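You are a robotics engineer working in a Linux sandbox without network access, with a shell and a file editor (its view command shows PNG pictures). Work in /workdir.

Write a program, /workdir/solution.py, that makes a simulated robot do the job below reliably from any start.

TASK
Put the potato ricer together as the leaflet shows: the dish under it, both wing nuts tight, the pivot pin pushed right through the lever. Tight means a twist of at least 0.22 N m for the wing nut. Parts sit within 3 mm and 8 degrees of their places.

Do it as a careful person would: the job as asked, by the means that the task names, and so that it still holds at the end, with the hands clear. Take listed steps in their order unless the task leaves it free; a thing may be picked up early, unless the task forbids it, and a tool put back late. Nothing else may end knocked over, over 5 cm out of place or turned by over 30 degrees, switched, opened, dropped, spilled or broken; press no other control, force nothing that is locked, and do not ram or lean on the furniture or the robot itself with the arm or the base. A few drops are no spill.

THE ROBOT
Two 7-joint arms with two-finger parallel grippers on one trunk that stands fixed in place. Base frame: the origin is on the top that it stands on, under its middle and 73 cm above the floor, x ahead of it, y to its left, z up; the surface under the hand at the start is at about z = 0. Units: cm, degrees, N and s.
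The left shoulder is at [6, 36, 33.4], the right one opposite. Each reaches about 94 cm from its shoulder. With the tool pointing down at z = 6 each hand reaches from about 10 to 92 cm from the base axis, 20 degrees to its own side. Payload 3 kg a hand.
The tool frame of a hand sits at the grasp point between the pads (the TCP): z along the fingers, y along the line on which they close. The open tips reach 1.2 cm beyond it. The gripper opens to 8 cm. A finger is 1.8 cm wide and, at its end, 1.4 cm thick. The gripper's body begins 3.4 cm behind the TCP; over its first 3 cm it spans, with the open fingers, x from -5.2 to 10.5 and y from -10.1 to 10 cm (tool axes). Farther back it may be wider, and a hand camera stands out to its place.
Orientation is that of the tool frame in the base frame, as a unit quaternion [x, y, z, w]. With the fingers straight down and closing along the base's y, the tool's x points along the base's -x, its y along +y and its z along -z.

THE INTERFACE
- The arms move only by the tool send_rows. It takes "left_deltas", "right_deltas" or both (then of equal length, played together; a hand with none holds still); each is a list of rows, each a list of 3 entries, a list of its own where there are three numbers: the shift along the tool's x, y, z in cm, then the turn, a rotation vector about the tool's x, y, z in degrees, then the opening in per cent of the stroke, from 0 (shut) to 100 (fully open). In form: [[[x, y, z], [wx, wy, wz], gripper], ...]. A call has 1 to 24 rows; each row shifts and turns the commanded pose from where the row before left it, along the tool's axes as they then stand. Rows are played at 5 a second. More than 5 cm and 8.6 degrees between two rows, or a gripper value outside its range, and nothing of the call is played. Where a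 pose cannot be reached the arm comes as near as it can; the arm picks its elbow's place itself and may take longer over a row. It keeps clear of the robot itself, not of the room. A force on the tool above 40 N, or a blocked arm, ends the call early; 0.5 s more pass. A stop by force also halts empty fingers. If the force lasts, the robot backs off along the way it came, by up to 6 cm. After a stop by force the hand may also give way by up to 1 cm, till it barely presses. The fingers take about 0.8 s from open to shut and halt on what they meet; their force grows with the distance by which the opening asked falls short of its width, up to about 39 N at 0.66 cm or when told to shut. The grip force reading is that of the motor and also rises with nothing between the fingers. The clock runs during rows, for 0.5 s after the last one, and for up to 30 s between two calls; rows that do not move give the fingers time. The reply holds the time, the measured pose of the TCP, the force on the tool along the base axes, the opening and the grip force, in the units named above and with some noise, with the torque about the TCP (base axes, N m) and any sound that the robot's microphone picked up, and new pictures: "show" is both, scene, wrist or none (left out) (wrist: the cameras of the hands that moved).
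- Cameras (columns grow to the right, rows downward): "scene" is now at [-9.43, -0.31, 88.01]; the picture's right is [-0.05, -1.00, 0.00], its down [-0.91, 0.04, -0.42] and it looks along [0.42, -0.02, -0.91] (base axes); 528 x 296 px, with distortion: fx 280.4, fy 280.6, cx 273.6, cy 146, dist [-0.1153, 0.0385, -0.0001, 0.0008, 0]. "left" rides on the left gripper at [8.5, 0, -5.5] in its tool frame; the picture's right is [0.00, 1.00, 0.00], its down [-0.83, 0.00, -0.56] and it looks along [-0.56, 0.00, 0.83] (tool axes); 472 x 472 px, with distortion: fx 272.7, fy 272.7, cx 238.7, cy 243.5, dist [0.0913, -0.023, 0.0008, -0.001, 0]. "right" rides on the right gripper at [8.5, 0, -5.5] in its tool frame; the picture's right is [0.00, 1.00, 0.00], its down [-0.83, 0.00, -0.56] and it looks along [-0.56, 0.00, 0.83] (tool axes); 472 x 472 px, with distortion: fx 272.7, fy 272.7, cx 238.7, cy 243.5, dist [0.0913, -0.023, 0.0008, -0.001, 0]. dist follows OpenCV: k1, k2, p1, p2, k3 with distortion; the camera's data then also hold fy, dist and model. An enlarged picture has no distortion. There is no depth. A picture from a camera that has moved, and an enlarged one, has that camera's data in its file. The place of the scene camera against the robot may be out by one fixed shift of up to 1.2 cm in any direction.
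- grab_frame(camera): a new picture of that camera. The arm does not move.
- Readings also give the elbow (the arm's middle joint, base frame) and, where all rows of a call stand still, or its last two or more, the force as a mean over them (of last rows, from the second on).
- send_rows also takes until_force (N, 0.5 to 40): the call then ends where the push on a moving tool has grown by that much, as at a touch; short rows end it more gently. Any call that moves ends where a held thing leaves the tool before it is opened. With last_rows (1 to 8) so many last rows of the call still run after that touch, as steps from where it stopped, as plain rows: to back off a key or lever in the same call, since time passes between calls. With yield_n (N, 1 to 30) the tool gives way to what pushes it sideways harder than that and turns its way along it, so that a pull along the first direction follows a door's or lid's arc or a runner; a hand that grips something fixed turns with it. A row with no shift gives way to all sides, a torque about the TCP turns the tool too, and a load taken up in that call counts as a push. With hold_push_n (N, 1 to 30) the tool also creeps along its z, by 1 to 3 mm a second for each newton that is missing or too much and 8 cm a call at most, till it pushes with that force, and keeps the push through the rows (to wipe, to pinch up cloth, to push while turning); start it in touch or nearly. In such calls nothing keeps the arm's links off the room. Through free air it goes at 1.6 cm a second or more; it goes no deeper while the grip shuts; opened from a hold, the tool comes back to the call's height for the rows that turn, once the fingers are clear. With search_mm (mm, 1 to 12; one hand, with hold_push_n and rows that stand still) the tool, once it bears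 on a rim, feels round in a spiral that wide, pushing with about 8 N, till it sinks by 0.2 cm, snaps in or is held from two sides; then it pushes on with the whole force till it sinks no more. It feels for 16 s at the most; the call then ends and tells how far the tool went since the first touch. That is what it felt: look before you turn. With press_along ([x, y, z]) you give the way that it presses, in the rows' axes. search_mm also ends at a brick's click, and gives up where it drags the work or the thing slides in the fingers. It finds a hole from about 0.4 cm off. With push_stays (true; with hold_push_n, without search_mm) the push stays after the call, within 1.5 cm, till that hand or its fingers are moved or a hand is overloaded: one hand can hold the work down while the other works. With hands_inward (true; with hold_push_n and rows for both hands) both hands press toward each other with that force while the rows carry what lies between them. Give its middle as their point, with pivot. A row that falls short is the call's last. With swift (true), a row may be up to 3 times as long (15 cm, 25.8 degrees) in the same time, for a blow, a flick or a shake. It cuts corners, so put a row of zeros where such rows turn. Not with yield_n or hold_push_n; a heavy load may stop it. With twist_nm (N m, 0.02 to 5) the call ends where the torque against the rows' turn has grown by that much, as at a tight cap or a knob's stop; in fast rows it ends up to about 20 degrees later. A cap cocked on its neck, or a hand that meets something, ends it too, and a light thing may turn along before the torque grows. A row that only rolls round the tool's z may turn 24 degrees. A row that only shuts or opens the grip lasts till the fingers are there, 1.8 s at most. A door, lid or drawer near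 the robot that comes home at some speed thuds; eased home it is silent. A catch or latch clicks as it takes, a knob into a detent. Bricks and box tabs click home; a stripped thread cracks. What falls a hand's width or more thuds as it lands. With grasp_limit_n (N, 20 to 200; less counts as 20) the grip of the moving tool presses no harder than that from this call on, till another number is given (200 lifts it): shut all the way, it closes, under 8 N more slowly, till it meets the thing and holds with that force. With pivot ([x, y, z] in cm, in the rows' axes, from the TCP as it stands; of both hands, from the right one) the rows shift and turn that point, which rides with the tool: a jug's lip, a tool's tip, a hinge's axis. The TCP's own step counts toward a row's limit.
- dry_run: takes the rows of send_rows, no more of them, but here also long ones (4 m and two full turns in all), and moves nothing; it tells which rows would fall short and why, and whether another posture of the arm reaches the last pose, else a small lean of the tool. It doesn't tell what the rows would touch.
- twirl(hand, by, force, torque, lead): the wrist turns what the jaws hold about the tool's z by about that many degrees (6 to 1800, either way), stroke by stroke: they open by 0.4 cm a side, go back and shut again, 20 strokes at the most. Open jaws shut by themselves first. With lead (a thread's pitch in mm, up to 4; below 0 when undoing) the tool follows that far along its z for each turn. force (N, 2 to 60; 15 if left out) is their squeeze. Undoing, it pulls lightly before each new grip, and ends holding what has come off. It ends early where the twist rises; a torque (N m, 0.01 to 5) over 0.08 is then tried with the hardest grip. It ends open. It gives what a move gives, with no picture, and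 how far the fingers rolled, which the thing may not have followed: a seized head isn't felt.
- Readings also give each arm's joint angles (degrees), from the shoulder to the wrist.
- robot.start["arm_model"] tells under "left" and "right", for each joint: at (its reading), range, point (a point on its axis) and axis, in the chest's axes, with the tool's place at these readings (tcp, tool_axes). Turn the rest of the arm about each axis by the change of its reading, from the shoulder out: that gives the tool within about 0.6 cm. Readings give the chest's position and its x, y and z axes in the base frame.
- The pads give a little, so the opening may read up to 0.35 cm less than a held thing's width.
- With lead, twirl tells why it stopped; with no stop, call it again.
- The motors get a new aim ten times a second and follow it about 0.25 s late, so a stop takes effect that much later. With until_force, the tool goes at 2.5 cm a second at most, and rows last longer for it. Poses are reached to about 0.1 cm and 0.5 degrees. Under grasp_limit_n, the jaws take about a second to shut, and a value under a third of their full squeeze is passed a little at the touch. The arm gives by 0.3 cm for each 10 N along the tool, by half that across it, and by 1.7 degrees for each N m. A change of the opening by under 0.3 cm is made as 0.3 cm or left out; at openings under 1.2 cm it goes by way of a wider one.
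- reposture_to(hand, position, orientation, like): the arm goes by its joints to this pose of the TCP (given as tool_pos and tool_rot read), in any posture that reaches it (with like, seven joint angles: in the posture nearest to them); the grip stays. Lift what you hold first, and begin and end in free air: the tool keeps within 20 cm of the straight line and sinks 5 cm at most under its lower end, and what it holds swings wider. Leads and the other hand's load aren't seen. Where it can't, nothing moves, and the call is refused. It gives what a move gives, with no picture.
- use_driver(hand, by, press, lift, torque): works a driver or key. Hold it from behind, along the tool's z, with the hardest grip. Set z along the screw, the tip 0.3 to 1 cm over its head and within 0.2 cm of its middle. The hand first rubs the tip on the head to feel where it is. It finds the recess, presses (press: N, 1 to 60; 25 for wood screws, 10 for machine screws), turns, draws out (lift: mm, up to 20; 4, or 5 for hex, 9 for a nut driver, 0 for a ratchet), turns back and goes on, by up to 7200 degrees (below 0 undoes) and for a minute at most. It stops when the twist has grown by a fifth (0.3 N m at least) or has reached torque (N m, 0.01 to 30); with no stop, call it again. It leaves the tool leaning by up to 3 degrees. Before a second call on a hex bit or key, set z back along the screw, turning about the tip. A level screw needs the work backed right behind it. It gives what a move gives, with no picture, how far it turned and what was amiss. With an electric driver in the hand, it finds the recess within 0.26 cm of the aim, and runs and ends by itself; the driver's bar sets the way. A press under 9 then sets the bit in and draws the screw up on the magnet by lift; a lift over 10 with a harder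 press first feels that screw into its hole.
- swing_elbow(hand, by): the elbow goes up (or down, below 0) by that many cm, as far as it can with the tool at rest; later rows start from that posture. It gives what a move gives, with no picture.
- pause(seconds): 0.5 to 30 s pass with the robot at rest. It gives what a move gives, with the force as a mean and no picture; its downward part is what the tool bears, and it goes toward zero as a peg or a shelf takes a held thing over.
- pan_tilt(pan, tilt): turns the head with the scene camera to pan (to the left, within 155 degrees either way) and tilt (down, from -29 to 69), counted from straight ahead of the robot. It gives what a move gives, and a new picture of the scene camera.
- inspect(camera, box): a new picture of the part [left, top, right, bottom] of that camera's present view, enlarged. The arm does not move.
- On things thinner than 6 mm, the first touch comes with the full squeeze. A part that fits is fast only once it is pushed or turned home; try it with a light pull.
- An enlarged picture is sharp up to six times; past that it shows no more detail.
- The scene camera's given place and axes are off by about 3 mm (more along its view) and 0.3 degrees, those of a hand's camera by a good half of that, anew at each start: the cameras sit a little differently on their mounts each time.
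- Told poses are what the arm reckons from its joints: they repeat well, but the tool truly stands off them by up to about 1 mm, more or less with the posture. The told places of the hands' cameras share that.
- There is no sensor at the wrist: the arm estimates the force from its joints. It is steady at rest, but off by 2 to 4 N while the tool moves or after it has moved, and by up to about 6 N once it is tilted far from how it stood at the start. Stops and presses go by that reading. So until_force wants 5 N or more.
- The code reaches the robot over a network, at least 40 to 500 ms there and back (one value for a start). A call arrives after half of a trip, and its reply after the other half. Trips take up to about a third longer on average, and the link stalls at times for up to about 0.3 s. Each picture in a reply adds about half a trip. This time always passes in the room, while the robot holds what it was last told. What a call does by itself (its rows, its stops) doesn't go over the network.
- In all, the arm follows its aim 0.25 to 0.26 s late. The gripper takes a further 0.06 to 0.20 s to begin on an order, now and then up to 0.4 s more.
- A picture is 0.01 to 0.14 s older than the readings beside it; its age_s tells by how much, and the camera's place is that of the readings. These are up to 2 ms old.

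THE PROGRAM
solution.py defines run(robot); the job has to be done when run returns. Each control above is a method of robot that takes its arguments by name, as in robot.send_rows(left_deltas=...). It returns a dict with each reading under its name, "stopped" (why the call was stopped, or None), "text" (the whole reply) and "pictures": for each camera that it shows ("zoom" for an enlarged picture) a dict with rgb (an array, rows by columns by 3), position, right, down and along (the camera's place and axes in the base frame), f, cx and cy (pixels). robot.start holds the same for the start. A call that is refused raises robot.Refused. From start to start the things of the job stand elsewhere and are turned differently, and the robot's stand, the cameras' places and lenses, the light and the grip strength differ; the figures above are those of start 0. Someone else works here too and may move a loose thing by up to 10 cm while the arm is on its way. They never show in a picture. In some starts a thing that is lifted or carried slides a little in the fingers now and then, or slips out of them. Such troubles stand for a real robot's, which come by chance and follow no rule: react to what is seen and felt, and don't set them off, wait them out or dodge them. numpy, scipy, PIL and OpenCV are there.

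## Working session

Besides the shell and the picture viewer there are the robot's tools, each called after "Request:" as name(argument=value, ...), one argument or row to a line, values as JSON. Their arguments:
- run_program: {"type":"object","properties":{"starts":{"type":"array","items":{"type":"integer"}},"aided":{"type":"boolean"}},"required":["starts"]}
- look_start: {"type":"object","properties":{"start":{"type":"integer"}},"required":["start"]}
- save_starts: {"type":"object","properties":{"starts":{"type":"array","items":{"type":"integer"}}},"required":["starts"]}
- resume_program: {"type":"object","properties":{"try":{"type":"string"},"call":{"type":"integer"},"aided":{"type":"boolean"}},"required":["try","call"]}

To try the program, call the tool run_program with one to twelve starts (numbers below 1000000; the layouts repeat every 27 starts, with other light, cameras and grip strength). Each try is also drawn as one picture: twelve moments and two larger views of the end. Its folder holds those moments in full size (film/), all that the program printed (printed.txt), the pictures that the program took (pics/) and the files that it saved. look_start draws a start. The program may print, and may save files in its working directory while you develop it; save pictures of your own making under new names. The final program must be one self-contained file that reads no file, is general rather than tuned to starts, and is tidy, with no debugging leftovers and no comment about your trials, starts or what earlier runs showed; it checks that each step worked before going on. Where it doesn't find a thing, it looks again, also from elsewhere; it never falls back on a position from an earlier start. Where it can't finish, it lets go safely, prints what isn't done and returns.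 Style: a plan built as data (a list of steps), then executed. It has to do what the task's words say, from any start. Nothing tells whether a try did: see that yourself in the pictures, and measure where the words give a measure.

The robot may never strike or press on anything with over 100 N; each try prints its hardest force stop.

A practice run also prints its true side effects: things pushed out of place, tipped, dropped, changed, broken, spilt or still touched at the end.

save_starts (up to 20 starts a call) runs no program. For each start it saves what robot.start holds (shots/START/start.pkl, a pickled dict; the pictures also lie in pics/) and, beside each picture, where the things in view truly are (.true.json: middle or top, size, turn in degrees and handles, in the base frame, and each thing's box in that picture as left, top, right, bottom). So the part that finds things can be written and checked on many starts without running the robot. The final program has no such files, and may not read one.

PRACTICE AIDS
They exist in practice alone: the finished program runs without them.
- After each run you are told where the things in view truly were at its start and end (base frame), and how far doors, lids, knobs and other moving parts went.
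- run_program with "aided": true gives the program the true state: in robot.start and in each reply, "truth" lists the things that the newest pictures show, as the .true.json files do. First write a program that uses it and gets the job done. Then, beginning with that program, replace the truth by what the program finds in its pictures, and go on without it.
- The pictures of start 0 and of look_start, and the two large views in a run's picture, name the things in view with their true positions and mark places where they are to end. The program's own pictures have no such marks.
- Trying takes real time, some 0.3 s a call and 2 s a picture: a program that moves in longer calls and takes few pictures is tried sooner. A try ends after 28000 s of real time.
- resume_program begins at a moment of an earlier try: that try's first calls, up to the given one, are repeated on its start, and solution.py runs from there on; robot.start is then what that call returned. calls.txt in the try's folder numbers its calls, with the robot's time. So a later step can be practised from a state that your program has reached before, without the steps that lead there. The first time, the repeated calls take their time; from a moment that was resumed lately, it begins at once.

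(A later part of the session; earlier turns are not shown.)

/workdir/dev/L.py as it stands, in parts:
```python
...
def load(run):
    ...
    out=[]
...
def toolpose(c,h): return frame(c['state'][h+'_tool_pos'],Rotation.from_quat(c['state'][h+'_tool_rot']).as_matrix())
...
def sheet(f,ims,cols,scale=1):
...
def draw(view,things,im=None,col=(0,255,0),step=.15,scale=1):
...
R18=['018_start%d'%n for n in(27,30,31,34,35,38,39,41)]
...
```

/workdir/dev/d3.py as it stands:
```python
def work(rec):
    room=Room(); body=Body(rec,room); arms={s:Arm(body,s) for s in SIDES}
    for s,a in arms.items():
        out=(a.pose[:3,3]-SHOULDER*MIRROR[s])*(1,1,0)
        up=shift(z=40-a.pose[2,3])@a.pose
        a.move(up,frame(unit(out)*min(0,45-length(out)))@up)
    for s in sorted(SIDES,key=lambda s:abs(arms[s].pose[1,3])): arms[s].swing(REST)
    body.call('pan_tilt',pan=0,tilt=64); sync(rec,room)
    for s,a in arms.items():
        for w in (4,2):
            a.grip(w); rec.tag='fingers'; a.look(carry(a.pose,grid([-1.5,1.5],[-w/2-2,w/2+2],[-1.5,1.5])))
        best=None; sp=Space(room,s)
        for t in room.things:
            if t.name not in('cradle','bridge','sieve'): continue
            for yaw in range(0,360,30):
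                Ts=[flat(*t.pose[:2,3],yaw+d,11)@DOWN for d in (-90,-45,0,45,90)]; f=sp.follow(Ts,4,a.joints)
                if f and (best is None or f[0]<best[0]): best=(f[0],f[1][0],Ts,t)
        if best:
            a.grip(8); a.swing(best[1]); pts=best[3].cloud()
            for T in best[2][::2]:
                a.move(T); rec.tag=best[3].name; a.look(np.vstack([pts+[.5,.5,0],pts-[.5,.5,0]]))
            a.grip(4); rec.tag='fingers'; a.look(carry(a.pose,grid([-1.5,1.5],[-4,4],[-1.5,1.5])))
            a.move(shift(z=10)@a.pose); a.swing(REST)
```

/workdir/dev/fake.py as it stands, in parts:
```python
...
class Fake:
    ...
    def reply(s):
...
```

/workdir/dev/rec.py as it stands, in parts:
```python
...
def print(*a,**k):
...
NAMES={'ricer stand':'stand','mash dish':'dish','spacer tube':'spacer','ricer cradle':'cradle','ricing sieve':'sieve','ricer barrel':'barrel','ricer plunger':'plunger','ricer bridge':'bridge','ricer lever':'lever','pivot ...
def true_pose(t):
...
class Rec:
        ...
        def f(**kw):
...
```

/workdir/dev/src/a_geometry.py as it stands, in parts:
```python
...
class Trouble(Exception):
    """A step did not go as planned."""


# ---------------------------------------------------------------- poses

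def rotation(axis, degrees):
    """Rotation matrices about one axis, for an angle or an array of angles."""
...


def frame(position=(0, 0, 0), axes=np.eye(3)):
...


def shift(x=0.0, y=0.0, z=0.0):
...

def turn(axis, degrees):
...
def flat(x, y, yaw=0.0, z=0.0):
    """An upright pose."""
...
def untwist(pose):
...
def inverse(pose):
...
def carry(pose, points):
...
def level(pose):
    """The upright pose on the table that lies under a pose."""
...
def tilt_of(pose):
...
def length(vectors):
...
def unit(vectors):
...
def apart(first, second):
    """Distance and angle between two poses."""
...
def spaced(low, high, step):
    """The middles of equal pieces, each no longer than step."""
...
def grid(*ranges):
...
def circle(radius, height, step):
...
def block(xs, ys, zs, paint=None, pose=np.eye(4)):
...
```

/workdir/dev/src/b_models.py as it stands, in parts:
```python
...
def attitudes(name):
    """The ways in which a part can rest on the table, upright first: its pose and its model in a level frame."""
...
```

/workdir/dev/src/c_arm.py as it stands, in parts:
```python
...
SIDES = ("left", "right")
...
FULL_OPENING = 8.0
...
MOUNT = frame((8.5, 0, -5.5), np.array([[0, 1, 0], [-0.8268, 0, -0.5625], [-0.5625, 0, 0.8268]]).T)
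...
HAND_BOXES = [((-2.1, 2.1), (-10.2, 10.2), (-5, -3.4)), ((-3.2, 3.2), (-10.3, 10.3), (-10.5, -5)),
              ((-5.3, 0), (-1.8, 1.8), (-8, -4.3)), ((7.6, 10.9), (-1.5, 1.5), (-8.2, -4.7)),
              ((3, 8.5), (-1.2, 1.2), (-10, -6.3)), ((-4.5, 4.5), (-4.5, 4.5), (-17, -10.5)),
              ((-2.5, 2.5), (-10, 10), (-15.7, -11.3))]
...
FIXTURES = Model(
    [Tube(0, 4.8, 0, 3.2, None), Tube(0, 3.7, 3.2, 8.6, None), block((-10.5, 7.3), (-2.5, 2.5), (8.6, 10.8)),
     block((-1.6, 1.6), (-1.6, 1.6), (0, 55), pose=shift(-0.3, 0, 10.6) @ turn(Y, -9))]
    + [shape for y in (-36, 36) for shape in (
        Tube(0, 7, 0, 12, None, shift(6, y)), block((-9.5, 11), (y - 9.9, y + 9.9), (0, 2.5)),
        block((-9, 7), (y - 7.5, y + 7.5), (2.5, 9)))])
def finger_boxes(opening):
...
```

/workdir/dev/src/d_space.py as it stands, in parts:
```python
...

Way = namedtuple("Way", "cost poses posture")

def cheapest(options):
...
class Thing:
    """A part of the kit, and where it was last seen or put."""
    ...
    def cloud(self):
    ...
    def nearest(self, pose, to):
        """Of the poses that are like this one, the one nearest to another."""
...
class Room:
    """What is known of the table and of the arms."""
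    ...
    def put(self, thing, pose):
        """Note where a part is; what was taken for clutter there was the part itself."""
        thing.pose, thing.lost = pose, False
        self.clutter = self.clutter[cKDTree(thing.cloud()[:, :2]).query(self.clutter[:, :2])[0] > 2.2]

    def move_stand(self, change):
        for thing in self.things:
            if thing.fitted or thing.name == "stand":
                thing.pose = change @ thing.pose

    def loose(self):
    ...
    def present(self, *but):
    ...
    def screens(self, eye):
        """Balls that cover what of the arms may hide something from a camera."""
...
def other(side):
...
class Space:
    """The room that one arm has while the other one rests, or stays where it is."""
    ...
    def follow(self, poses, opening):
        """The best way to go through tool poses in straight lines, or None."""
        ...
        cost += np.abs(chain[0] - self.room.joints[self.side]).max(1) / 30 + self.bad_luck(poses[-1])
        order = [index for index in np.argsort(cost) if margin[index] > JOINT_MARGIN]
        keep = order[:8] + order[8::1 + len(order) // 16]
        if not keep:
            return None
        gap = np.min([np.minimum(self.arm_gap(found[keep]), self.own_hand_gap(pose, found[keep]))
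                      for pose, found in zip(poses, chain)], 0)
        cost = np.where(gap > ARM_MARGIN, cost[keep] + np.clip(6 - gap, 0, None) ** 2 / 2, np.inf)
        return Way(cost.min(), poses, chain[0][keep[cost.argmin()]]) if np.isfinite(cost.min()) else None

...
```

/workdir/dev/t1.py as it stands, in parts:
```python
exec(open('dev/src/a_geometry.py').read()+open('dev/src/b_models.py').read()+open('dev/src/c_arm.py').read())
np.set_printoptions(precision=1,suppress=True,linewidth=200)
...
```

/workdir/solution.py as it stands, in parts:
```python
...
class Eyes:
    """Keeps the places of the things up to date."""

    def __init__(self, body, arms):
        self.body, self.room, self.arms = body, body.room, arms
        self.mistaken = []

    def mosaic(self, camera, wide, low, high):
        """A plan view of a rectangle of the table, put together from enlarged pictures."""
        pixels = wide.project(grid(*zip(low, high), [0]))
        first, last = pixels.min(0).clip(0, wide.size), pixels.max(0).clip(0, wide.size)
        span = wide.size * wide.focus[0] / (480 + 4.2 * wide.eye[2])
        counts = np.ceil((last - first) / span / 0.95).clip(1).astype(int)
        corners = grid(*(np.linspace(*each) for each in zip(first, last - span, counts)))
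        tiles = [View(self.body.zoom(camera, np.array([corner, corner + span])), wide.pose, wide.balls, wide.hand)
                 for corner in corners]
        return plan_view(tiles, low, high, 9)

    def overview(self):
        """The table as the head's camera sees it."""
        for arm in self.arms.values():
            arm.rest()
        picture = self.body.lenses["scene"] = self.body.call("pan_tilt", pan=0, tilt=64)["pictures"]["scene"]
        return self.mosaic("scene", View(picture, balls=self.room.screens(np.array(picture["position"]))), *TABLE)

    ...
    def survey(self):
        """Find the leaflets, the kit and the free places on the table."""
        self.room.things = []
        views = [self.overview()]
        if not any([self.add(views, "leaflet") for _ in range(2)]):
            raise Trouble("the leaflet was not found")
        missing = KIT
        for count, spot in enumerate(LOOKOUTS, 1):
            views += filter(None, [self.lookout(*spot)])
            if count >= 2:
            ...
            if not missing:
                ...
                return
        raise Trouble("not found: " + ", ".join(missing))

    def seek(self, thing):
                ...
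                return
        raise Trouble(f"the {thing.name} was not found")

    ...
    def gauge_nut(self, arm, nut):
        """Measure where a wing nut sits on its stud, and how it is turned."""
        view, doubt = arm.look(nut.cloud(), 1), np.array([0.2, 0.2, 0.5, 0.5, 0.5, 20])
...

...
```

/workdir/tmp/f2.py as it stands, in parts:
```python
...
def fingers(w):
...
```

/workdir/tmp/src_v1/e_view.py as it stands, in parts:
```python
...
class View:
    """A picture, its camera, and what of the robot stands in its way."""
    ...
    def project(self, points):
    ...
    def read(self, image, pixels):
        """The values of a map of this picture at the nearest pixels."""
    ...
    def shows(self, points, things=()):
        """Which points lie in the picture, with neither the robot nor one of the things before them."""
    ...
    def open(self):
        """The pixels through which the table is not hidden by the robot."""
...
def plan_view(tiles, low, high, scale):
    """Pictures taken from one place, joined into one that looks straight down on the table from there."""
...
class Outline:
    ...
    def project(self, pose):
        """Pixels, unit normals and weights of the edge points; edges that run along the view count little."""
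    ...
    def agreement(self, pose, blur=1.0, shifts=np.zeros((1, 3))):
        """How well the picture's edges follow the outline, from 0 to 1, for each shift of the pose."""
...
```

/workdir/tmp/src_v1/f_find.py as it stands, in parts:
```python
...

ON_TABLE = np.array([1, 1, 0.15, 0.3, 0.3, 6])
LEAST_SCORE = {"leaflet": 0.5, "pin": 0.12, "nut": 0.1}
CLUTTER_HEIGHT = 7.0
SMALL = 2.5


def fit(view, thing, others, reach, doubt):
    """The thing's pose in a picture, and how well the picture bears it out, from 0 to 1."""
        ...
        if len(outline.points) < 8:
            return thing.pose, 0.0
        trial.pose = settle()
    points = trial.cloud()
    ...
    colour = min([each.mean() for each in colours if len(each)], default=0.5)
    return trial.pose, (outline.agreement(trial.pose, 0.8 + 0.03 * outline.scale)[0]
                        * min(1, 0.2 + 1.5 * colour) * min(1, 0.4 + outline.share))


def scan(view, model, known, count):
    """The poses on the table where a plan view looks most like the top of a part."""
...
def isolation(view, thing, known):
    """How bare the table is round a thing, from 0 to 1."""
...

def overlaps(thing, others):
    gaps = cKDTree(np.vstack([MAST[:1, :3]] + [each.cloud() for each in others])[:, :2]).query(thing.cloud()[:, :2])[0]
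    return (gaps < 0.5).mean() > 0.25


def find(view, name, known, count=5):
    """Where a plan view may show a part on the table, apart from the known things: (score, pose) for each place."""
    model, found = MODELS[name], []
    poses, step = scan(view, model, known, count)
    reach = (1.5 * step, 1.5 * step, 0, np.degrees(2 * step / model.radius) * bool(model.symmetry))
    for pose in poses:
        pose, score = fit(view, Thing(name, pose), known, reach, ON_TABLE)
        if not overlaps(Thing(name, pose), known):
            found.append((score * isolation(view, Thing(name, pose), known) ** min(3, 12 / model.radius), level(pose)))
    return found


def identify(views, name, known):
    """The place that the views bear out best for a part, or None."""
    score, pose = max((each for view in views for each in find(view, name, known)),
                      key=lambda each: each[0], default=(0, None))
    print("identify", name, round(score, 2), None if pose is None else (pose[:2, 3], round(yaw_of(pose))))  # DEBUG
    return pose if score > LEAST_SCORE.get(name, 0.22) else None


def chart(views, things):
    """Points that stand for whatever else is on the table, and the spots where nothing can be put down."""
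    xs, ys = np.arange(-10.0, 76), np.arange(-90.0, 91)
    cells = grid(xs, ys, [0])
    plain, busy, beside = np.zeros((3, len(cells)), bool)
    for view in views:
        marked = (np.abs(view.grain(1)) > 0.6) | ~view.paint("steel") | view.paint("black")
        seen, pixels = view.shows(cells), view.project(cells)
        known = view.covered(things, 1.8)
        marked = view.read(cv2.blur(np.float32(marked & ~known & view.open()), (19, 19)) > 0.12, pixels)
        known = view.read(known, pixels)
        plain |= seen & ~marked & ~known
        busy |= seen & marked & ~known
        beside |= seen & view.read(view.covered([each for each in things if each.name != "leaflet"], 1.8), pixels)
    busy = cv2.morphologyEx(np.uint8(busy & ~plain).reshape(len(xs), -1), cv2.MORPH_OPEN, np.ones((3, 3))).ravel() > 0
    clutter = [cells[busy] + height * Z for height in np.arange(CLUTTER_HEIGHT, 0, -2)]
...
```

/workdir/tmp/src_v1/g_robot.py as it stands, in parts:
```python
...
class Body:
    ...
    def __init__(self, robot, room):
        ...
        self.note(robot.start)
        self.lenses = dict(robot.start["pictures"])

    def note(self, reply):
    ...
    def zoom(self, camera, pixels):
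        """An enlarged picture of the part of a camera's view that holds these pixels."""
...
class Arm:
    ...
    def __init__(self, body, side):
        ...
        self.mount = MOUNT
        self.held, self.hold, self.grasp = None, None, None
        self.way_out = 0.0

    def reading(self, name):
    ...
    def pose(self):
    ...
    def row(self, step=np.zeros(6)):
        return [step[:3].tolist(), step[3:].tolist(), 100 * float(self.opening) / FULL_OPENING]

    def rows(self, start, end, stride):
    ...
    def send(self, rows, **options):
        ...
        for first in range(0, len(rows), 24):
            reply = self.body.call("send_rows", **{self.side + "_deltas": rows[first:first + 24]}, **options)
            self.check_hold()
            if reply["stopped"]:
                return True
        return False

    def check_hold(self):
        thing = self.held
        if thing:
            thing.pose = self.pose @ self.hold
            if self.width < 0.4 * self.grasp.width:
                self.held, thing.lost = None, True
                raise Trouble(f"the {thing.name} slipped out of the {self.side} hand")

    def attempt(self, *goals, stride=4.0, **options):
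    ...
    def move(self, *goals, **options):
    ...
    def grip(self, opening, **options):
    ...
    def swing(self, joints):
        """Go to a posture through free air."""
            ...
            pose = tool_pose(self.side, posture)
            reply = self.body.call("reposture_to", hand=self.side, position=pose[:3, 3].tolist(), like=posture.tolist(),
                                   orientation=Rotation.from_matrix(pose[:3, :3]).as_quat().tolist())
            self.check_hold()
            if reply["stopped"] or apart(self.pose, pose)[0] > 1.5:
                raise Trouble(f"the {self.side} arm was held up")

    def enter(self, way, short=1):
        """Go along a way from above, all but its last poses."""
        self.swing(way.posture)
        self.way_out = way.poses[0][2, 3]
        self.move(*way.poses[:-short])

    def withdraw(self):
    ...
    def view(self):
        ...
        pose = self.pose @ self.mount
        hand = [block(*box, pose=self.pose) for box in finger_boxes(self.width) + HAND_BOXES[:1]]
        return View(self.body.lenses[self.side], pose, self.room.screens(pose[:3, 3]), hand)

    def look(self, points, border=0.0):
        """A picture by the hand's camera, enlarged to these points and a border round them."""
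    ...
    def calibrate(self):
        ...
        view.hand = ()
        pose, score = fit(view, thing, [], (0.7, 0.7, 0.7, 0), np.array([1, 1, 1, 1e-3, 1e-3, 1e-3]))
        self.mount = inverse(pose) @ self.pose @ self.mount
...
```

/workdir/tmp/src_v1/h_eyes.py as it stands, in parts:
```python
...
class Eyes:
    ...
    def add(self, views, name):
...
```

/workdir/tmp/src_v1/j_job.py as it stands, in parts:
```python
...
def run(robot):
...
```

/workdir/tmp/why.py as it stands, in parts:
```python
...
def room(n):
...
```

```bash
cd /workdir && python3 - <<'EOF'
p='dev/src/g_robot.py'; s=open(p).read()
s=s.replace("""        self.held, self.hold, self.grasp = None, None, None
        self.way_out = 0.0
""","""        self.held = self.hold = self.grasp = self.task = None
        self.way_out = 0.0
""")
s=s.replace("""100 * float(self.opening) / FULL_OPENING]""","""100 * min(1.0, self.opening / FULL_OPENING)]""")
s=s.replace("""            reply = self.body.call("send_rows", **{self.side + "_deltas": rows[first:first + 24]}, **options)
            self.check_hold()
            if reply["stopped"]:
                return True
        return False

    def check_hold(self):
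        thing = self.held
        if thing:
            thing.pose = self.pose @ self.hold
            if self.width < 0.4 * self.grasp.width:
                self.held, thing.lost = None, True
                raise Trouble(f"the {thing.name} slipped out of the {self.side} hand")
""","""            if self.call("send_rows", **{self.side + "_deltas": rows[first:first + 24]}, **options):
                return True
        return False

    def call(self, control, **arguments):
        \"\"\"Use a control that moves the arm, minding what it holds; tells whether the move was stopped.\"\"\"
        stopped, thing = self.body.call(control, **arguments)["stopped"], self.held
        if thing:
            thing.pose = self.pose @ self.hold
            if self.width < max(0.15, 0.3 * self.grasp.width) or "left the tool" in (stopped or ""):
                self.held, self.task, thing.lost = None, None, True
                raise Trouble(f"the {thing.name} slipped out of the {self.side} hand")
        return bool(stopped)
""")
s=s.replace("""            reply = self.body.call("reposture_to", hand=self.side, position=pose[:3, 3].tolist(), like=posture.tolist(),
                                   orientation=Rotation.from_matrix(pose[:3, :3]).as_quat().tolist())
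            self.check_hold()
            if reply["stopped"] or apart(self.pose, pose)[0] > 1.5:
""","""            stopped = self.call("reposture_to", hand=self.side, position=pose[:3, 3].tolist(), like=posture.tolist(),
                                orientation=Rotation.from_matrix(pose[:3, :3]).as_quat().tolist())
            if stopped or apart(self.pose, pose)[0] > 1.5:
""")
s=s.replace("""    def enter(self, way, short=1):
        \"\"\"Go along a way from above, all but its last poses.\"\"\"
        self.swing(way.posture)
        self.way_out = way.poses[0][2, 3]
        self.move(*way.poses[:-short])
""","""    def enter(self, way, opening):
        \"\"\"Go along a way from above, all but its last pose.\"\"\"
        self.task = way.poses[-1]
        self.swing(way.posture)
        self.way_out, self.opening = way.poses[0][2, 3], opening
        self.move(*way.poses[:-1])
""")
s=s.replace("""        hand = [block(*box, pose=self.pose) for box in finger_boxes(self.width) + HAND_BOXES[:1]]
        return View(self.body.lenses[self.side], pose, self.room.screens(pose[:3, 3]), hand)
""","""        hand = [block(*box, pose=self.pose) for box in np.add(finger_boxes(self.width) + HAND_BOXES[:1], (-0.1, 0.1))]
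        return View(self.body.lenses[self.side], pose, self.room.screens(pose[:3, 3]), hand + FIXTURES.shapes)
""")
open(p,'w').write(s)
EOF
grep -n "left the tool\|held thing" -r runs/022_start*/dbg.txt | head -5; grep -n "REFUSED" -r runs/02*/dbg.txt | head; cat runs/023_start22/dbg.txt | cut -c1-200 | head -30
```

```text
runs/022_start14/dbg.txt:94:   #194 send_rows stopped in row 8 (left hand): the held thing left the tool; the commanded pose is now the  heard: thud
runs/022_start14/dbg.txt:139:   #285 send_rows stopped in row 5 (left hand): the held thing left the tool; the commanded pose is now the  
runs/022_start6/dbg.txt:26:   #51 send_rows stopped in row 4 (left hand): the held thing left the tool; the commanded pose is now the  
runs/022_start14/dbg.txt:194:   #366 REFUSED send_rows 105.0 is not a number from 0 to 100
runs/022_start14/dbg.txt:195:   #367 REFUSED send_rows 102.0 is not a number from 0 to 100
runs/022_start14/dbg.txt:206:   #368 REFUSED send_rows 105.0 is not a number from 0 to 100
runs/022_start14/dbg.txt:207:   #369 REFUSED send_rows 102.0 is not a number from 0 to 100
runs/022_start14/dbg.txt:218:   #370 REFUSED send_rows 105.0 is not a number from 0 to 100
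runs/022_start14/dbg.txt:219:   #371 REFUSED send_rows 102.0 is not a number from 0 to 100
runs/022_start6/dbg.txt:241:   #442 REFUSED send_rows 104.62500000000001 is not a number from 0 to 100
runs/022_start6/dbg.txt:246:   #453 REFUSED send_rows 104.62500000000001 is not a number from 0 to 100
runs/022_start6/dbg.txt:271:   #493 REFUSED send_rows 104.62500000000001 is not a number from 0 to 100
runs/022_start6/dbg.txt:301:   #531 REFUSED send_rows 104.62500000000001 is not a number from 0 to 100
mount left [0.09 0.06 0.07] 0.22
mount right [ 0.16  0.11 -0.2 ] 0.26
identify leaflet 0.76 (array([ 45.61, -22.47]), -92)
identify leaflet 0.45 (array([59.52, 19.28]), 89)
identify stand 0.55 (array([ 20.44, -31.13]), 84)
look 16 -58 ('right', np.float64(2.6179297105443506))
look 42 -48 ('right', np.float64(1.060194975254126))
look 42 0 ('right', np.float64(2.675585347239089))
look 14 0 ('right', np.float64(2.641848304250732))
mast ('right', np.float64(6.708708702928559))
mast ('right', np.float64(3.9515221038292965))
no way
no way
dry [20.  0. 25.] camera to [1. 0. 0.] [-1. -0. -0.]
   #70 dry_run  left hand would fall short: row 19, 20, 21 (row 19: the arm would meet the robot's body; short by 0.9 cm and 0.0 degrees; no clear posture reaches the last pose from here; it does with
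left hand would fall short: row 19, 20, 21 (row 19: the arm would meet the robot's body; short by 0.9 cm and 0.0 degrees; no clear posture reaches the last pose from here; it does with the tool turned
dry [20.  0.  7.] camera to [1. 0. 0.] [-1. -0. -0.]
   #71 dry_run  left hand would fall short: row 15, 16, 17, 18, 19, 20, 21 (row 15: the arm would meet the robot's body; short by 1.0 cm and 0.0 degrees; no clear posture reaches the last pose from he
left hand would fall short: row 15, 16, 17, 18, 19, 20, 21 (row 15: the arm would meet the robot's body; short by 1.0 cm and 0.0 degrees; no clear posture reaches the last pose from here)
no way
```

```bash
cd /workdir && python3 - <<'EOF'
p='dev/src/f_find.py'; s=open(p).read()
s=s.replace('''ON_TABLE = np.array([1, 1, 0.15, 0.3, 0.3, 6])
LEAST_SCORE = {"leaflet": 0.5, "pin": 0.12, "nut": 0.1}
CLUTTER_HEIGHT = 7.0
SMALL = 2.5
''','''Match = namedtuple("Match", "score pose")
NO_MATCH = Match(0.0, None)
ON_TABLE = np.array([1, 1, 0.15, 0.3, 0.3, 6])
CLUTTER_HEIGHT = 7.0
SMALL = 2.5


def best(matches):
    return max(matches, key=lambda match: match.score, default=NO_MATCH)
''')
s=s.replace('''            return thing.pose, 0.0
''','''            return Match(0.0, thing.pose)
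''')
s=s.replace('''    return trial.pose, (outline.agreement(trial.pose, 0.8 + 0.03 * outline.scale)[0]
                        * min(1, 0.2 + 1.5 * colour) * min(1, 0.4 + outline.share))
''','''    agreement = outline.agreement(trial.pose, 0.8 + 0.03 * outline.scale)[0]
    return Match(agreement * min(1, 0.2 + 1.5 * colour) * min(1, 0.3 + outline.share), trial.pose)


def fit_resting(view, thing, others, distance, angle):
    """The same for a part that rests on the table, within a distance and a turn of where it is thought to be."""
    rest, model = min(attitudes(thing.name), key=lambda each: length(each[0][2, :3] - thing.pose[2, :3]))
    lying = Thing(thing.name, level(thing.pose @ inverse(rest)), model)
    score, pose = fit(view, lying, [each for each in others if each is not thing],
                      (distance, distance, 0, angle * bool(model.symmetry)), ON_TABLE)
    return Match(score, level(pose) @ rest)
''')
a=s.index('def overlaps'); b=s.index('def chart')
s=s[:a]+'''def overlaps(thing, others):
    taken = np.vstack([FIXTURES.cloud[FIXTURES.cloud[:, 2] < 4]] + [each.cloud() for each in others])
    return (cKDTree(taken[:, :2]).query(thing.cloud()[:, :2])[0] < 0.5).mean() > 0.25


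def rate(view, thing, known, distance, angle):
    """How well a plan view bears out a part that lies by itself on the table."""
    score, pose = fit_resting(view, thing, known, distance, angle)
    found = Thing(thing.name, pose)
    return Match(score * isolation(view, found, known) ** min(3, 12 / thing.model.radius), pose)


def candidates(view, name, known, ways):
    """Where a plan view may show a part, resting in one of some ways, apart from the known things."""
    found = []
    for rest, model in ways:
        poses, step = scan(view, model, known, 5)
        found += [rate(view, Thing(name, pose @ rest), known, 1.5 * step, np.degrees(2 * step / model.radius))
                  for pose in poses]
    return [match for match in found if not overlaps(Thing(name, match.pose), known)]


def confirm(views, thing, known):
    """How well all the views that show its place bear out a part; those from near by count most."""
    weights = np.array([view.shows(thing.cloud(), known).mean() ** 2 * 40 / view.eye[2] for view in views])
    matches = [rate(view, thing, known, 1.5, 30 / thing.model.radius) if weight > 0.05 else Match(0.0, thing.pose)
               for view, weight in zip(views, weights)]
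    votes = weights * [match.score for match in matches]
    return Match(votes.sum() / (weights.sum() + 0.15), matches[votes.argmax()].pose)


def identify(views, name, known, ways, likelihood):
    """The place that the views bear out best for a part, given how likely each place is beforehand."""
    def weighed(match):
        return Match(match.score * likelihood(match.pose), match.pose)

    found = sorted((weighed(match) for view in views for match in candidates(view, name, known, ways)),
                   key=lambda match: -match.score)
    chosen = []
    for match in found:
        if match.score > 0.35 * found[0].score and not any(
                np.less(apart(match.pose, Thing(name, each).nearest(each, match.pose)), (1.5, 15)).all() for each in chosen):
            chosen.append(match.pose)
    rated = [weighed(confirm(views, Thing(name, pose), known)) for pose in chosen[:8]]
    print("identify", name, " ".join("%.2f@%.0f,%.0f/%.0f" % (m.score, *m.pose[:2, 3], tilt_of(m.pose)) for m in sorted(rated, key=lambda m: -m.score)[:3]))  # DEBUG
    return best(rated)


'''+s[b:]
open(p,'w').write(s)
p='dev/src/g_robot.py'; s=open(p).read()
s=s.replace("pose, score = fit(view, thing, [], (0.7","score, pose = fit(view, thing, [], (0.7")
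s=s.replace('raise Trouble(f"the {thing.name} slipped','raise Slip(f"the {thing.name} slipped')
open(p,'w').write(s)
p='dev/src/a_geometry.py'; s=open(p).read()
s=s.replace('''    """A step did not go as planned."""
''','''    """A step did not go as planned."""


class Slip(Trouble):
    """A part has left the fingers."""
''')
open(p,'w').write(s)
p='dev/src/d_space.py'; s=open(p).read()
s=s.replace('''        """Note where a part is; what was taken for clutter there was the part itself."""
        thing.pose, thing.lost = pose, False
        self.clutter = self.clutter[cKDTree(thing.cloud()[:, :2]).query(self.clutter[:, :2])[0] > 2.2]

    def move_stand(self, change):
        for thing in self.things:
            if thing.fitted or thing.name == "stand":
                thing.pose = change @ thing.pose
''','''        """Note where a part is, with all that is fitted to it; what was taken for clutter there was the part itself."""
        if thing.name == "stand":
            pose = thing.nearest(pose, thing.pose)
            for each in self.fitted():
                each.pose = pose @ inverse(thing.pose) @ each.pose
        thing.pose, thing.lost = pose, False
        self.clutter = self.clutter[cKDTree(thing.cloud()[:, :2]).query(self.clutter[:, :2])[0] > 2.2]

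    def fitted(self):
        return [thing for thing in self.things if thing.fitted]
''')
open(p,'w').write(s)
EOF
cat > dev/src/h_eyes.py <<'EOF'


# ---------------------------------------------------------------- looking

KIT = ["dish", "bridge", "cradle", "lever", "pin", "plunger", "sieve", "barrel", "spacer", "spacer", "nut", "nut"]
TABLE = ((-8, -85), (90, 85))
LOOKOUTS = [(16, 58), (42, 48), (14, 0), (42, 0), (42, -48), (16, -58)]
LOOKOUT_HEIGHT = 42.0
LEAST_FROM_AFAR = {"leaflet": 0.35, "pin": 0.1, "nut": 0.1}
CLEAR_MATCH = 0.5
FAIR_MATCH = 0.3
POOR_MATCH = 0.2
IN_HAND = np.array([0.4, 0.4, 0.12, 1.2, 1.2, 5])
ON_STAND = np.array([0.4, 0.4, 0.1, 0.2, 0.2, 1.5])
PERCHED = np.array([0.6, 0.6, 0.6, 6, 6, 6])


class Eyes:
    """Keeps the places of the things up to date."""

    def __init__(self, body, arms):
        self.body, self.room, self.arms = body, body.room, arms
        self.mistaken = []

    def mosaic(self, camera, wide, low, high):
        """A plan view of a rectangle of the table, put together from enlarged pictures."""
        pixels = wide.project(grid(*zip(low, high), [0]))
        first, last = pixels.min(0).clip(0, wide.size), pixels.max(0).clip(0, wide.size)
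        span = wide.size * wide.focus[0] / (480 + 4.2 * wide.eye[2])
        counts = np.ceil((last - first) / span / 0.95).clip(1).astype(int)
        corners = grid(*(np.linspace(*each) for each in zip(first, last - span, counts)))
        tiles = [View(self.body.zoom(camera, np.array([corner, corner + span])), wide.pose, wide.balls, wide.hand)
                 for corner in corners]
        return plan_view(tiles, low, high, 9)

    def overview(self):
        """The table as the head's camera sees it."""
        for arm in self.arms.values():
            arm.rest()
        picture = self.body.lenses["scene"] = self.body.call("pan_tilt", pan=0, tilt=64)["pictures"]["scene"]
        wide = View(picture, balls=self.room.screens(np.array(picture["position"])), hand=FIXTURES.shapes)
        return self.mosaic("scene", wide, *TABLE)

    def lookout(self, x, y):
        """The table round a spot as a hand's camera sees it from high up: a list of one view, or of none."""
        target, options = np.array([x, y, 0]), []
        middle = target + (np.clip(32 - x, -14, 16), 0, LOOKOUT_HEIGHT)
        for side in (side for side in SIDES if not self.arms[side].held):
            space = Space(self.room, side)
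            for eye, yaw in itertools.product(middle + grid((-5, 5), (-10, 0, 10), [0]), range(0, 360, 30)):
                along = unit(target - eye)
                right = unit(np.cross(along, rotation(Z, yaw) @ X))
                camera = frame(eye, np.array([right, np.cross(along, right), along]).T)
                options.append(space.follow([camera @ inverse(MOUNT)], FULL_OPENING))
        way = cheapest(options)
        if way is None:
            return []
        arm = self.arms[way.side]
        self.arms[other(arm.side)].rest()
        arm.swing(way.posture)
        if arm.opening < FULL_OPENING:
            arm.grip(FULL_OPENING)
        return [self.mosaic(arm.side, arm.view(), (x - 25, y - 30), (x + 25, y + 30))]

    def recognise(self, views, name, known, ways, near, spread):
        """Where the views show a part that is more likely within some spread of a spot; or None."""
        def likelihood(pose):
            errors = sum(name == each and length(pose[:2, 3] - spot) < 2 for each, spot in self.mistaken)
            return 0.6 ** errors / (1 + max(0, length(pose[:2, 3] - near) / spread - 1) ** 2)

        score, pose = identify(views, name, known, ways, likelihood)
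        return pose if score > LEAST_FROM_AFAR.get(name, 0.17) else None

    def add(self, views, name, near=(30, 0), spread=100.0):
        pose = self.recognise(views, name, self.room.present(), attitudes(name)[:1], near, spread)
        if pose is not None:
            self.room.things.append(Thing(name, pose))
        return pose is not None

    def survey(self):
        """Find the leaflets, the kit and the free places on the table."""
        self.room.things = []
        views = [self.overview()]
        if not any([self.add(views, "leaflet") for _ in range(2)]) or not self.add(views, "stand"):
            raise Trouble("the leaflet or the stand was not found")
        stand, missing = self.room.stand, KIT
        spots = sorted(LOOKOUTS, key=lambda spot: length(spot - stand.pose[:2, 3]))
        for group in (spots[:4], spots[4:]):
            views += [view for spot in sorted(group, key=LOOKOUTS.index) for view in self.lookout(*spot)]
            stand.pose = confirm(views, stand, self.room.present(stand)).pose
            missing = [name for name in missing if not self.add(views, name, stand.pose[:2, 3], 50)]
            if not missing:
                self.room.clutter, self.room.unusable = chart(views, self.room.things)
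                return
        raise Trouble("not found: " + ", ".join(missing))

    def seek(self, thing):
        """Find a part that is not where it was thought to be; others near it may have moved as well."""
        near, views = thing.pose[:2, 3], []
        spots = [near] + sorted(LOOKOUTS, key=lambda spot: length(spot - near))
        for group in (spots[:1], spots[1:2], spots[2:4], spots[4:]):
            views += [view for spot in group for view in self.lookout(*spot)]
            for each in self.room.loose():
                if each is not thing and not each.lost and not self.is_held(each) and views:
                    self.review(views, each)
            known = self.room.present(thing, *self.room.fitted() * (thing.name == "stand"))
            pose = self.recognise(views, thing.name, known, attitudes(thing.name), near, 30)
            if pose is not None:
                self.room.put(thing, pose)
                return
        raise Trouble(f"the {thing.name} was not found")

    def is_held(self, thing):
        return any(arm.held is thing for arm in self.arms.values())

    def review(self, views, thing):
        """Follow a part that has been pushed, if its place is in plain view and empty."""
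        known = self.room.present(thing)
        if max(view.shows(thing.cloud(), known).mean() for view in views) > 0.9 and confirm(views, thing, known).score < 0.1:
            pose = self.recognise(views, thing.name, known, attitudes(thing.name), thing.pose[:2, 3], 10)
            if pose is not None:
                self.room.put(thing, pose)

    def locate(self, arm, thing):
        """Find a part exactly, from close above where it was thought to be; tells whether it is there."""
        view, others = arm.look(thing.cloud(), 2.5), self.room.present(thing)
        if thing.cloud()[:, 2].min() > 1:
            match = fit(view, thing, others, (0.7, 0.7, 0.7, 0), PERCHED)
        else:
            match = fit_resting(view, thing, others, 1.5, 10)
            if match.score < CLEAR_MATCH:
                spot = level(thing.pose)
                starts = [spot @ turn(Z, yaw) @ inverse(spot) @ thing.pose for yaw in (-18, 18)]
                if thing.model.radius < SMALL:
                    spot = flat(*carry(thing.pose, thing.model.middle)[:2])
                    starts = [spot @ turn(Z, yaw) @ rest for rest, model in attitudes(thing.name)
                              for yaw in range(0, 360 // (model.symmetry or 360), 24)]
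                match = best([match] + [fit_resting(view, Thing(thing.name, each), others, 1.5, 12) for each in starts])
        if match.score < FAIR_MATCH:
            print("not located", thing.name, round(match.score, 2))  # DEBUG
            self.mistaken.append((thing.name, thing.pose[:2, 3]))
            return False
        self.room.put(thing, match.pose)
        note("located", thing, match.score)  # DEBUG
        return True

    def gauge_hold(self, arm):
        """Measure how the held part sits in the fingers; tells whether that is much as it was thought."""
        thing, jaws, before = arm.held, arm.pose @ turn(X, 90), arm.hold
        inside = inverse(jaws) @ thing.pose
        view, model, others = arm.look(thing.cloud(), 1.2), thing.model.moved(inside), self.room.present(thing)
        match = fit(view, Thing(thing.name, jaws, model), others, (0.7, 0.7, 0.2, 6), IN_HAND)
        if match.score < CLEAR_MATCH:
            slid = best(fit(view, Thing(thing.name, jaws @ turn(Z, roll), model), others, (1.4, 1.4, 0.2, 6),
                            IN_HAND * (3, 3, 1, 1, 1, 1)) for roll in range(-48, 49, 12))
            match = slid if slid.score > 1.2 * match.score + 0.08 else match
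        print("hold", thing.name, untwist(inverse(jaws) @ match.pose), round(match.score, 2))  # DEBUG
        if match.score > 0.1:
            thing.pose = match.pose @ inside
            arm.hold = inverse(arm.pose) @ thing.pose
        note("held", thing, match.score)  # DEBUG
        return np.less(apart(inverse(before), inverse(arm.hold)), (0.5, 4)).all()

    def gauge_stand(self, arm, guide, seat):
        """Correct the place of the stand, and of all that is on it, by a guide that has its seat on it."""
        stand = self.room.stand
        thing = Thing(guide, stand.pose @ seat)
        view = arm.look(thing.cloud(), 1.5)
        others = [each for each in self.room.present(stand) if each.name != guide]
        match = fit(view, thing, others, (0.7, 0.7, 0, 2 * bool(thing.model.symmetry)), ON_STAND)
        if match.score < FAIR_MATCH:
            moved = fit(view, thing, others, (2, 2, 0, 8 * bool(thing.model.symmetry)), ON_STAND * (4, 4, 1, 1, 1, 4))
            match = moved if moved.score > FAIR_MATCH else match
        print("guide", guide, untwist(inverse(thing.pose) @ match.pose), round(match.score, 2))  # DEBUG
        if match.score < POOR_MATCH:
            self.seek(stand)
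            raise Trouble("the stand was not seen where it was thought to be")
        self.room.put(stand, level(match.pose) @ inverse(level(thing.pose)) @ stand.pose)
        note("stand", stand, match.score)  # DEBUG

    def gauge_nut(self, arm, nut):
        """Measure where a wing nut sits on its stud, and how it is turned."""
        view, doubt = arm.look(nut.cloud(), 1.2), np.array([0.3, 0.3, 0.5, 0.5, 0.5, 20])
        starts = [Thing("nut", nut.pose @ turn(Z, yaw)) for yaw in range(0, 180, 30)]
        match = best(fit(view, each, [], (0.5, 0.5, 0.9, 16), doubt) for each in starts)
        print("nut", untwist(inverse(nut.pose) @ match.pose), match.pose[2, 3].round(2), round(match.score, 2))  # DEBUG
        if match.score < FAIR_MATCH:
            self.seek(self.room.stand)
            raise Trouble("the wing nut was not seen on its stud")
        nut.pose = shift(z=match.pose[2, 3]) @ level(match.pose)
        note("nut", nut, match.score)  # DEBUG

    def check_seat(self, arm, thing, tilt, rise):
        """Make sure that a part that was let go sits where it should, and not somewhere up to rise above that."""
        view, others = arm.look(np.vstack([thing.cloud(), thing.cloud() + rise * Z]), 1), self.room.present(thing)
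        seated = fit(view, thing, others, (0.4, 0.4, 0.4, 0), np.array([0.3, 0.3, 0.3, tilt, tilt, 2]))
        match = seated
        if seated.score < CLEAR_MATCH:
            starts = [Thing(thing.name, shift(z=height) @ thing.pose) for height in spaced(0, rise + 1, 1.5)]
            perched = best(fit(view, each, others, (1, 1, 0.8, 0), PERCHED) for each in starts)
            match = perched if perched.score > 1.3 * seated.score + 0.1 else seated
        offset = (match.pose - thing.pose)[:3, 3]
        print("seat", thing.name, untwist(inverse(thing.pose) @ match.pose), round(seated.score, 2), round(match.score, 2))  # DEBUG
        note("seated", thing, match.score)  # DEBUG
        if match.score < 0.15 or length(offset) > 0.5 or tilt_of(match.pose) > 2 + tilt * 1.5:
            thing.pose, thing.lost = match.pose, match.score < 0.15
            raise Trouble(f"the {thing.name} does not sit in its place")
EOF
python3 - <<'EOF'
p='/workdir/dev/src/d_space.py'; s=open(p).read()
s=s.replace('Way = namedtuple("Way", "cost poses posture")','Way = namedtuple("Way", "cost side poses posture")')
s=s.replace('return Way(cost.min(), poses, chain[0][keep[cost.argmin()]]) if np.isfinite(cost.min()) else None','return Way(cost.min(), self.side, poses, chain[0][keep[cost.argmin()]]) if np.isfinite(cost.min()) else None')
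open(p,'w').write(s)
EOF
cat > tmp/v6.py <<'EOF'
"""offline survey test on the saved lookouts"""
import os; os.environ['OMP_NUM_THREADS']=os.environ['OPENBLAS_NUM_THREADS']='1'
exec(open('/workdir/dev/L.py').read())
from multiprocessing import Pool
import io
cv2.setNumThreads(1)
LAY=pickle.load(open('/workdir/tmp/layouts.pkl','rb'))
def views_of(run):
    log=load(run); V=[]; groups={}
    for c in log:
        if c['name']=='inspect' and (c['tag']=='scene' or c['tag'].startswith('look')): groups.setdefault((c['tag'],c['kw']['camera']),[]).append(c)
    for (tag,side),cs in groups.items():
        room=Room(); room.joints={s:np.array(cs[0]['state'][s+'_joint angles']) for s in SIDES}
        hand=FIXTURES.shapes+([] if side=='scene' else [block(*(np.array(b)+(-.1,.1)),pose=toolpose(cs[0],side)) for b in finger_boxes(cs[0]['state'][side+'_gripper_width'])+HAND_BOXES[:1]])
        tiles=[View(picture(c),balls=room.screens(View(picture(c)).eye),hand=hand) for c in cs]
        x,y=(16,58 if side=='left' else -58) if tag=='lookout' else map(int,tag.split()[1:]) if side!='scene' else (0,0)
        V.append(plan_view(tiles,*(TABLE if side=='scene' else ((x-25,y-30),(x+25,y+30))),9))
    return V
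def job(run):
    V=views_of(run); n=int(run.split('start')[1])%27; T=[Thing(NAMES[t['name']],true_pose(t)) for t in LAY[n] if t['name'] in NAMES]
    lines=[]; globals()['print']=lambda *a:lines.append(' '.join(map(str,a)))
    E=Eyes.__new__(Eyes); E.room=R=Room(); E.mistaken=[]; E.overview=lambda:V[0]; rest=[V[1:]]; E.lookout=lambda x,y:rest.pop() if rest else []
    t0=time.time(); out=run[-7:]+' '
    try: E.survey()
    except Trouble as e: out+=str(e)
    for l in lines:
        w=l.split(); ok=lambda e:min([length(t.pose[:2,3]-eval(e.split('@')[1].split('/')[0])) for t in T if t.name==w[1]],default=99)<3.5
        bad=[e for e in w[3:] if not ok(e)]
        out+='%s %s%s | '%(w[1][:3],'-' if len(w)<3 else w[2][1:4] if ok(w[2]) else '!!'+w[2],'/'+bad[0][1:4] if bad else '')
    errs=[(min(length(t.pose[:2,3]-k.pose[:2,3]) for t in T if t.name==k.name),k.name) for k in R.things if k.name!='leaflet']
    v=V[0]; im=draw(v,R.things,step=.3); C=R.clutter
    for P,col in((R.unusable,(0,0,255)),(C[C[:,2]==7]*(1,1,0),(255,0,0))):
        for x,y in v.project(P).astype(int): cv2.circle(im,(int(x),int(y)),2,col,-1)
    return out+'%.0fs'%(time.time()-t0)+' err med %.2f max %.2f %s'%(np.median([e[0] for e in errs]),*max(errs)),im
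if __name__=='__main__':
    runs=sorted(os.path.basename(f) for f in glob.glob('/workdir/runs/023_*'))+R18
    runs=[r for r in runs if not sys.argv[1:] or r.split('start')[1] in sys.argv[1:]]
    R=Pool(2).map(job,runs,1)
    for r in R: print(r[0])
    sheet('v4.png',[r[1] for r in R[:10]],2,.5)
EOF
time python3 tmp/v6.py
```

```text
_start1 lea .56/.23 | lea !!0.24@29,-41/0/.22 | sta .43 | dis .45/.15 | bri .53 | cra .61 | lev .33/.17 | pin .19 | plu .48/.09 | sie .34/.26 | bar .39 | spa .59 | spa .44 | nut .34 | nut .28/.13 | 42s err med 0.14 max 0.24 lever
start13 lea .53 | lea !!0.27@47,-15/0/.18 | sta .40 | dis .34 | bri .56 | cra .61 | lev .43/.20 | pin .31 | plu .38/.09 | sie .40/.25 | bar .40/.12 | spa .45 | spa .36 | nut .25/.13 | nut !!0.13@34,-85/0/.11 | 44s err med 0.18 max 37.52 nut
start17 lea .45/.26 | lea !!0.24@29,-55/0/.18 | sta .41/.11 | dis .46 | bri .53 | cra .61 | lev .33/.20 | pin .19 | plu .39/.12 | sie !!0.34@36,-29/0/.18 | bar !!0.23@37,-14/0/.11 | spa .55/.03 | spa .53/.03 | nut .27 | nut .24/.13 | 46s err med 0.14 max 15.90 barrel
start18 lea .52/.21 | lea !!0.19@47,-11/0/.18 | sta .45 | dis .39 | bri .60 | cra .66 | lev .37/.19 | pin .27 | plu .52 | sie .37/.27 | bar .47/.27 | spa .61 | spa .53 | nut .35 | nut .28/.12 | 43s err med 0.07 max 0.10 sieve
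_start2 lea .52/.20 | lea !!0.24@17,-7/0/.21 | sta .42 | dis .43 | bri .61 | cra .65 | lev .34/.15 | pin .28 | plu .47/.11 | sie .34/.27 | bar .43/.07 | spa .56 | spa .47 | nut .28 | nut .27/.07 | 48s err med 0.10 max 0.26 bridge
start21 lea .51/.23 | lea !!0.21@59,21/0/.10 | sta .41 | dis .37/.14 | bri .55 | cra .63 | lev .36/.18 | pin .28 | plu .44/.08 | sie .43/.27 | bar .40/.12 | spa .62 | spa .56 | nut .26 | nut .24/.12 | 47s err med 0.24 max 0.42 nut
start22 lea .52/.33 | lea !!0.34@59,19/0/.19 | sta .34 | dis .48 | bri .47 | cra .65 | lev .44/.15 | pin .31 | plu .52 | sie !!0.53@36,-37/0/.53 | bar !!0.22@36,-22/0/.20 | spa .46 | spa .40 | nut .30 | nut .17/.09 | 43s err med 0.12 max 15.36 barrel
start23 lea .46/.20 | lea !!0.18@59,8/0/.08 | sta .40 | dis .42 | bri .53 | cra .66 | lev .45/.19 | pin .22 | plu .54 | sie !!0.40@39,-36/0/.39 | bar !!0.25@38,-18/0/.23 | spa .56 | spa .34 | nut .29 | nut .20/.04 | 43s err med 0.24 max 18.04 barrel
start24 lea .52/.31 | lea !!0.31@52,-56/0/.22 | sta .36 | dis .44 | bri .54 | cra .63 | lev .41/.17 | pin .30 | plu .43/.18 | sie .35/.27 | bar .45/.10 | spa .51 | spa .34/.02 | nut .33/.15 | nut !!0.15@40,29/0/.12 | 45s err med 0.13 max 27.30 nut
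start25 lea .51/.22 | lea !!0.31@52,-56/0/.15 | sta .33 | dis .50 | bri .59 | cra .63 | lev .44/.21 | pin .30 | plu .55/.13 | sie .49/.31 | bar .52 | spa .56/.03 | spa .44/.03 | nut .32 | nut .24/.06 | 45s err med 0.24 max 0.41 nut
start27 lea .56/.27 | lea !!0.27@17,16/0/.23 | sta .43 | dis .38 | bri .44 | cra .54 | lev .32/.13 | pin .23 | plu .33 | sie .31/.19 | bar .36/.14 | spa .43 | spa .34/.07 | nut .20/.11 | nut !!0.11@73,-56/0/.10 | 26s err med 0.80 max 38.11 nut
start30 lea .58 | lea !!0.22@13,-25/0/.19 | sta .41 | dis .29 | bri .49 | cra .48 | lev .39/.17 | pin .24 | plu .49 | sie .33/.21 | bar .43 | spa .42 | spa .26/.05 | nut .16/.12 | nut !!0.12@79,-14/0/.11 | 31s err med 0.75 max 61.59 nut
start31 lea .49/.29 | lea !!0.29@53,-55/0/.23 | sta .38 | dis .46 | bri .47 | cra .52 | lev .27/.17 | pin .21 | plu .34 | sie .30/.16 | bar .32/.13 | spa .53 | spa .51 | nut .24 | nut .23/.13 | 33s err med 1.14 max 1.49 nut
start34 lea .49/.24 | lea !!0.23@33,-45/0/.22 | sta .42 | dis .34 | bri .51 | cra .54 | lev .44 | pin .28 | plu .35 | sie .31/.14 | bar .26/.08 | spa .40 | spa .36 | nut .25/.08 | nut .20/.08 | 32s err med 0.93 max 1.31 nut
start35 lea .54/.31 | lea !!0.31@52,-56/0/.22 | sta .35 | dis .45 | bri .48 | cra .64 | lev .48 | pin .19 | plu .33/.13 | sie .33/.19 | bar .33/.12 | spa .55/.06 | spa .55/.06 | nut .28 | nut .23 | 30s err med 0.28 max 0.39 bridge
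start38 lea .48/.20 | lea !!0.32@52,-57/0/.18 | sta .34 | dis .41 | bri .46 | cra .60 | lev .28/.10 | pin .17 | plu .33 | sie .39/.17 | bar .32/.01 | spa .53 | spa .52 | nut .27/.11 | nut .14/.11 | 31s err med 0.97 max 2.98 pin
start39 lea .49/.31 | lea !!0.31@53,-56/0/.22 | sta .36 | dis .44 | bri .45 | cra .63 | lev .41/.15 | pin .16/.03 | plu .34 | sie .37/.18 | bar .34/.01 | spa .39/.15 | spa .37/.04 | nut .24/.02 | nut .12/.05 | 33s err med 0.30 max 0.64 stand
start41 lea .49/.22 | lea !!0.27@53,-58/0/.22 | sta .39 | dis .35 | bri .48 | cra .48 | lev .40 | pin .19 | plu .31/.12 | sie .29/.15 | bar .28 | spa .56 | spa .44/.08 | nut .28 | nut .15/.06 | 34s err med 0.74 max 0.85 pin
real	6m9.182s
user	11m5.529s
sys	0m52.160s
```

```bash
cd /workdir && cat > tmp/v7.py <<'EOF'
exec(open('/workdir/tmp/v6.py').read().split('def job')[0])
ims=[]
for run in sys.argv[2:]:
    V=views_of(run); n=int(run.split('start')[1])%27; T=[Thing(NAMES[t['name']],true_pose(t)) for t in LAY[n] if t['name'] in NAMES]
    for t in T:
        if t.name!=sys.argv[1]: continue
        known=[o for o in T if o is not t]; row=[]
        for v in V:
            sh=v.shows(t.cloud(),known).mean()
            if sh>0:
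                m=rate(v,t,known,1.5,15); f=fit_resting(v,t,known,1.5,15); c=candidates(v,t.name,known,attitudes(t.name)[:1])
                print(run,t.pose[:2,3],'eye',v.eye,'share %.2f fit %.2f rate %.2f'%(sh,f.score,m.score),'cand',[round(e.score,2) for e in c if length(e.pose[:2,3]-t.pose[:2,3])<2])
                x,y=v.project(t.pose[:3,3]).astype(int); im=np.pad(v.rgb,((50,50),(50,50),(0,0)))[y:y+100,x:x+100]; row.append(im)
        ims+=(row+[np.zeros((100,100,3))]*5)[:4]
sheet('a.png',ims,8,1.9)
EOF
python3 tmp/v7.py nut 023_start13 023_start24 023_start22 018_start27 018_start30 018_start39
```

```text
023_start13 [21.7 19.6] eye [-9.3  -0.01 88.12] share 1.00 fit 0.44 rate 0.27 cand [np.float64(0.28)]
023_start13 [21.7 19.6] eye [32.12 -9.96 42.  ] share 1.00 fit 0.45 rate 0.29 cand [np.float64(0.28)]
023_start13 [ 42.8 -48.3] eye [-9.3  -0.01 88.12] share 1.00 fit 0.40 rate 0.23 cand []
023_start13 [ 42.8 -48.3] eye [ 32.16 -37.97  42.03] share 1.00 fit 0.47 rate 0.27 cand []
023_start24 [18.5 68.8] eye [30.18 43.93 42.01] share 1.00 fit 0.46 rate 0.34 cand [np.float64(0.34)]
023_start24 [18.5 68.8] eye [32.15 38.17 41.94] share 0.94 fit 0.49 rate 0.32 cand [np.float64(0.33)]
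023_start24 [44.3  1.9] eye [-9.29  0.01 88.12] share 1.00 fit 0.32 rate 0.27 cand [np.float64(0.17)]
023_start24 [44.3  1.9] eye [32.11  9.89 41.94] share 1.00 fit 0.31 rate 0.23 cand []
023_start22 [13.5  3.3] eye [-9.27 -0.01 88.14] share 1.00 fit 0.38 rate 0.23 cand []
023_start22 [13.5  3.3] eye [ 28.17 -14.16  42.01] share 1.00 fit 0.25 rate 0.14 cand [np.float64(0.2)]
023_start22 [ 51.  -50.9] eye [-9.27 -0.01 88.14] share 1.00 fit 0.41 rate 0.33 cand [np.float64(0.27)]
023_start22 [ 51.  -50.9] eye [ 32.17 -38.07  42.05] share 1.00 fit 0.40 rate 0.32 cand [np.float64(0.34)]
018_start27 [ 5.  13.8] eye [-9.28  0.01 88.13] share 1.00 fit 0.37 rate 0.26 cand []
018_start27 [ 63.8 -19.3] eye [-9.28  0.01 88.13] share 0.61 fit 0.17 rate 0.12 cand []
018_start30 [16.2  9.2] eye [-9.29 -0.   88.12] share 1.00 fit 0.35 rate 0.25 cand [np.float64(0.24)]
018_start30 [ 40.2 -61.9] eye [-9.29 -0.   88.12] share 1.00 fit 0.21 rate 0.13 cand []
018_start30 [ 40.2 -61.9] eye [ 33.29 -47.92  41.99] share 0.56 fit 0.34 rate 0.23 cand [np.float64(0.04)]
018_start39 [45.5  5.2] eye [-9.28  0.01 88.13] share 1.00 fit 0.36 rate 0.29 cand [np.float64(0.21)]
018_start39 [17.5 69.4] eye [33.34 48.05 41.94] share 1.00 fit 0.38 rate 0.29 cand [np.float64(0.28)]
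```

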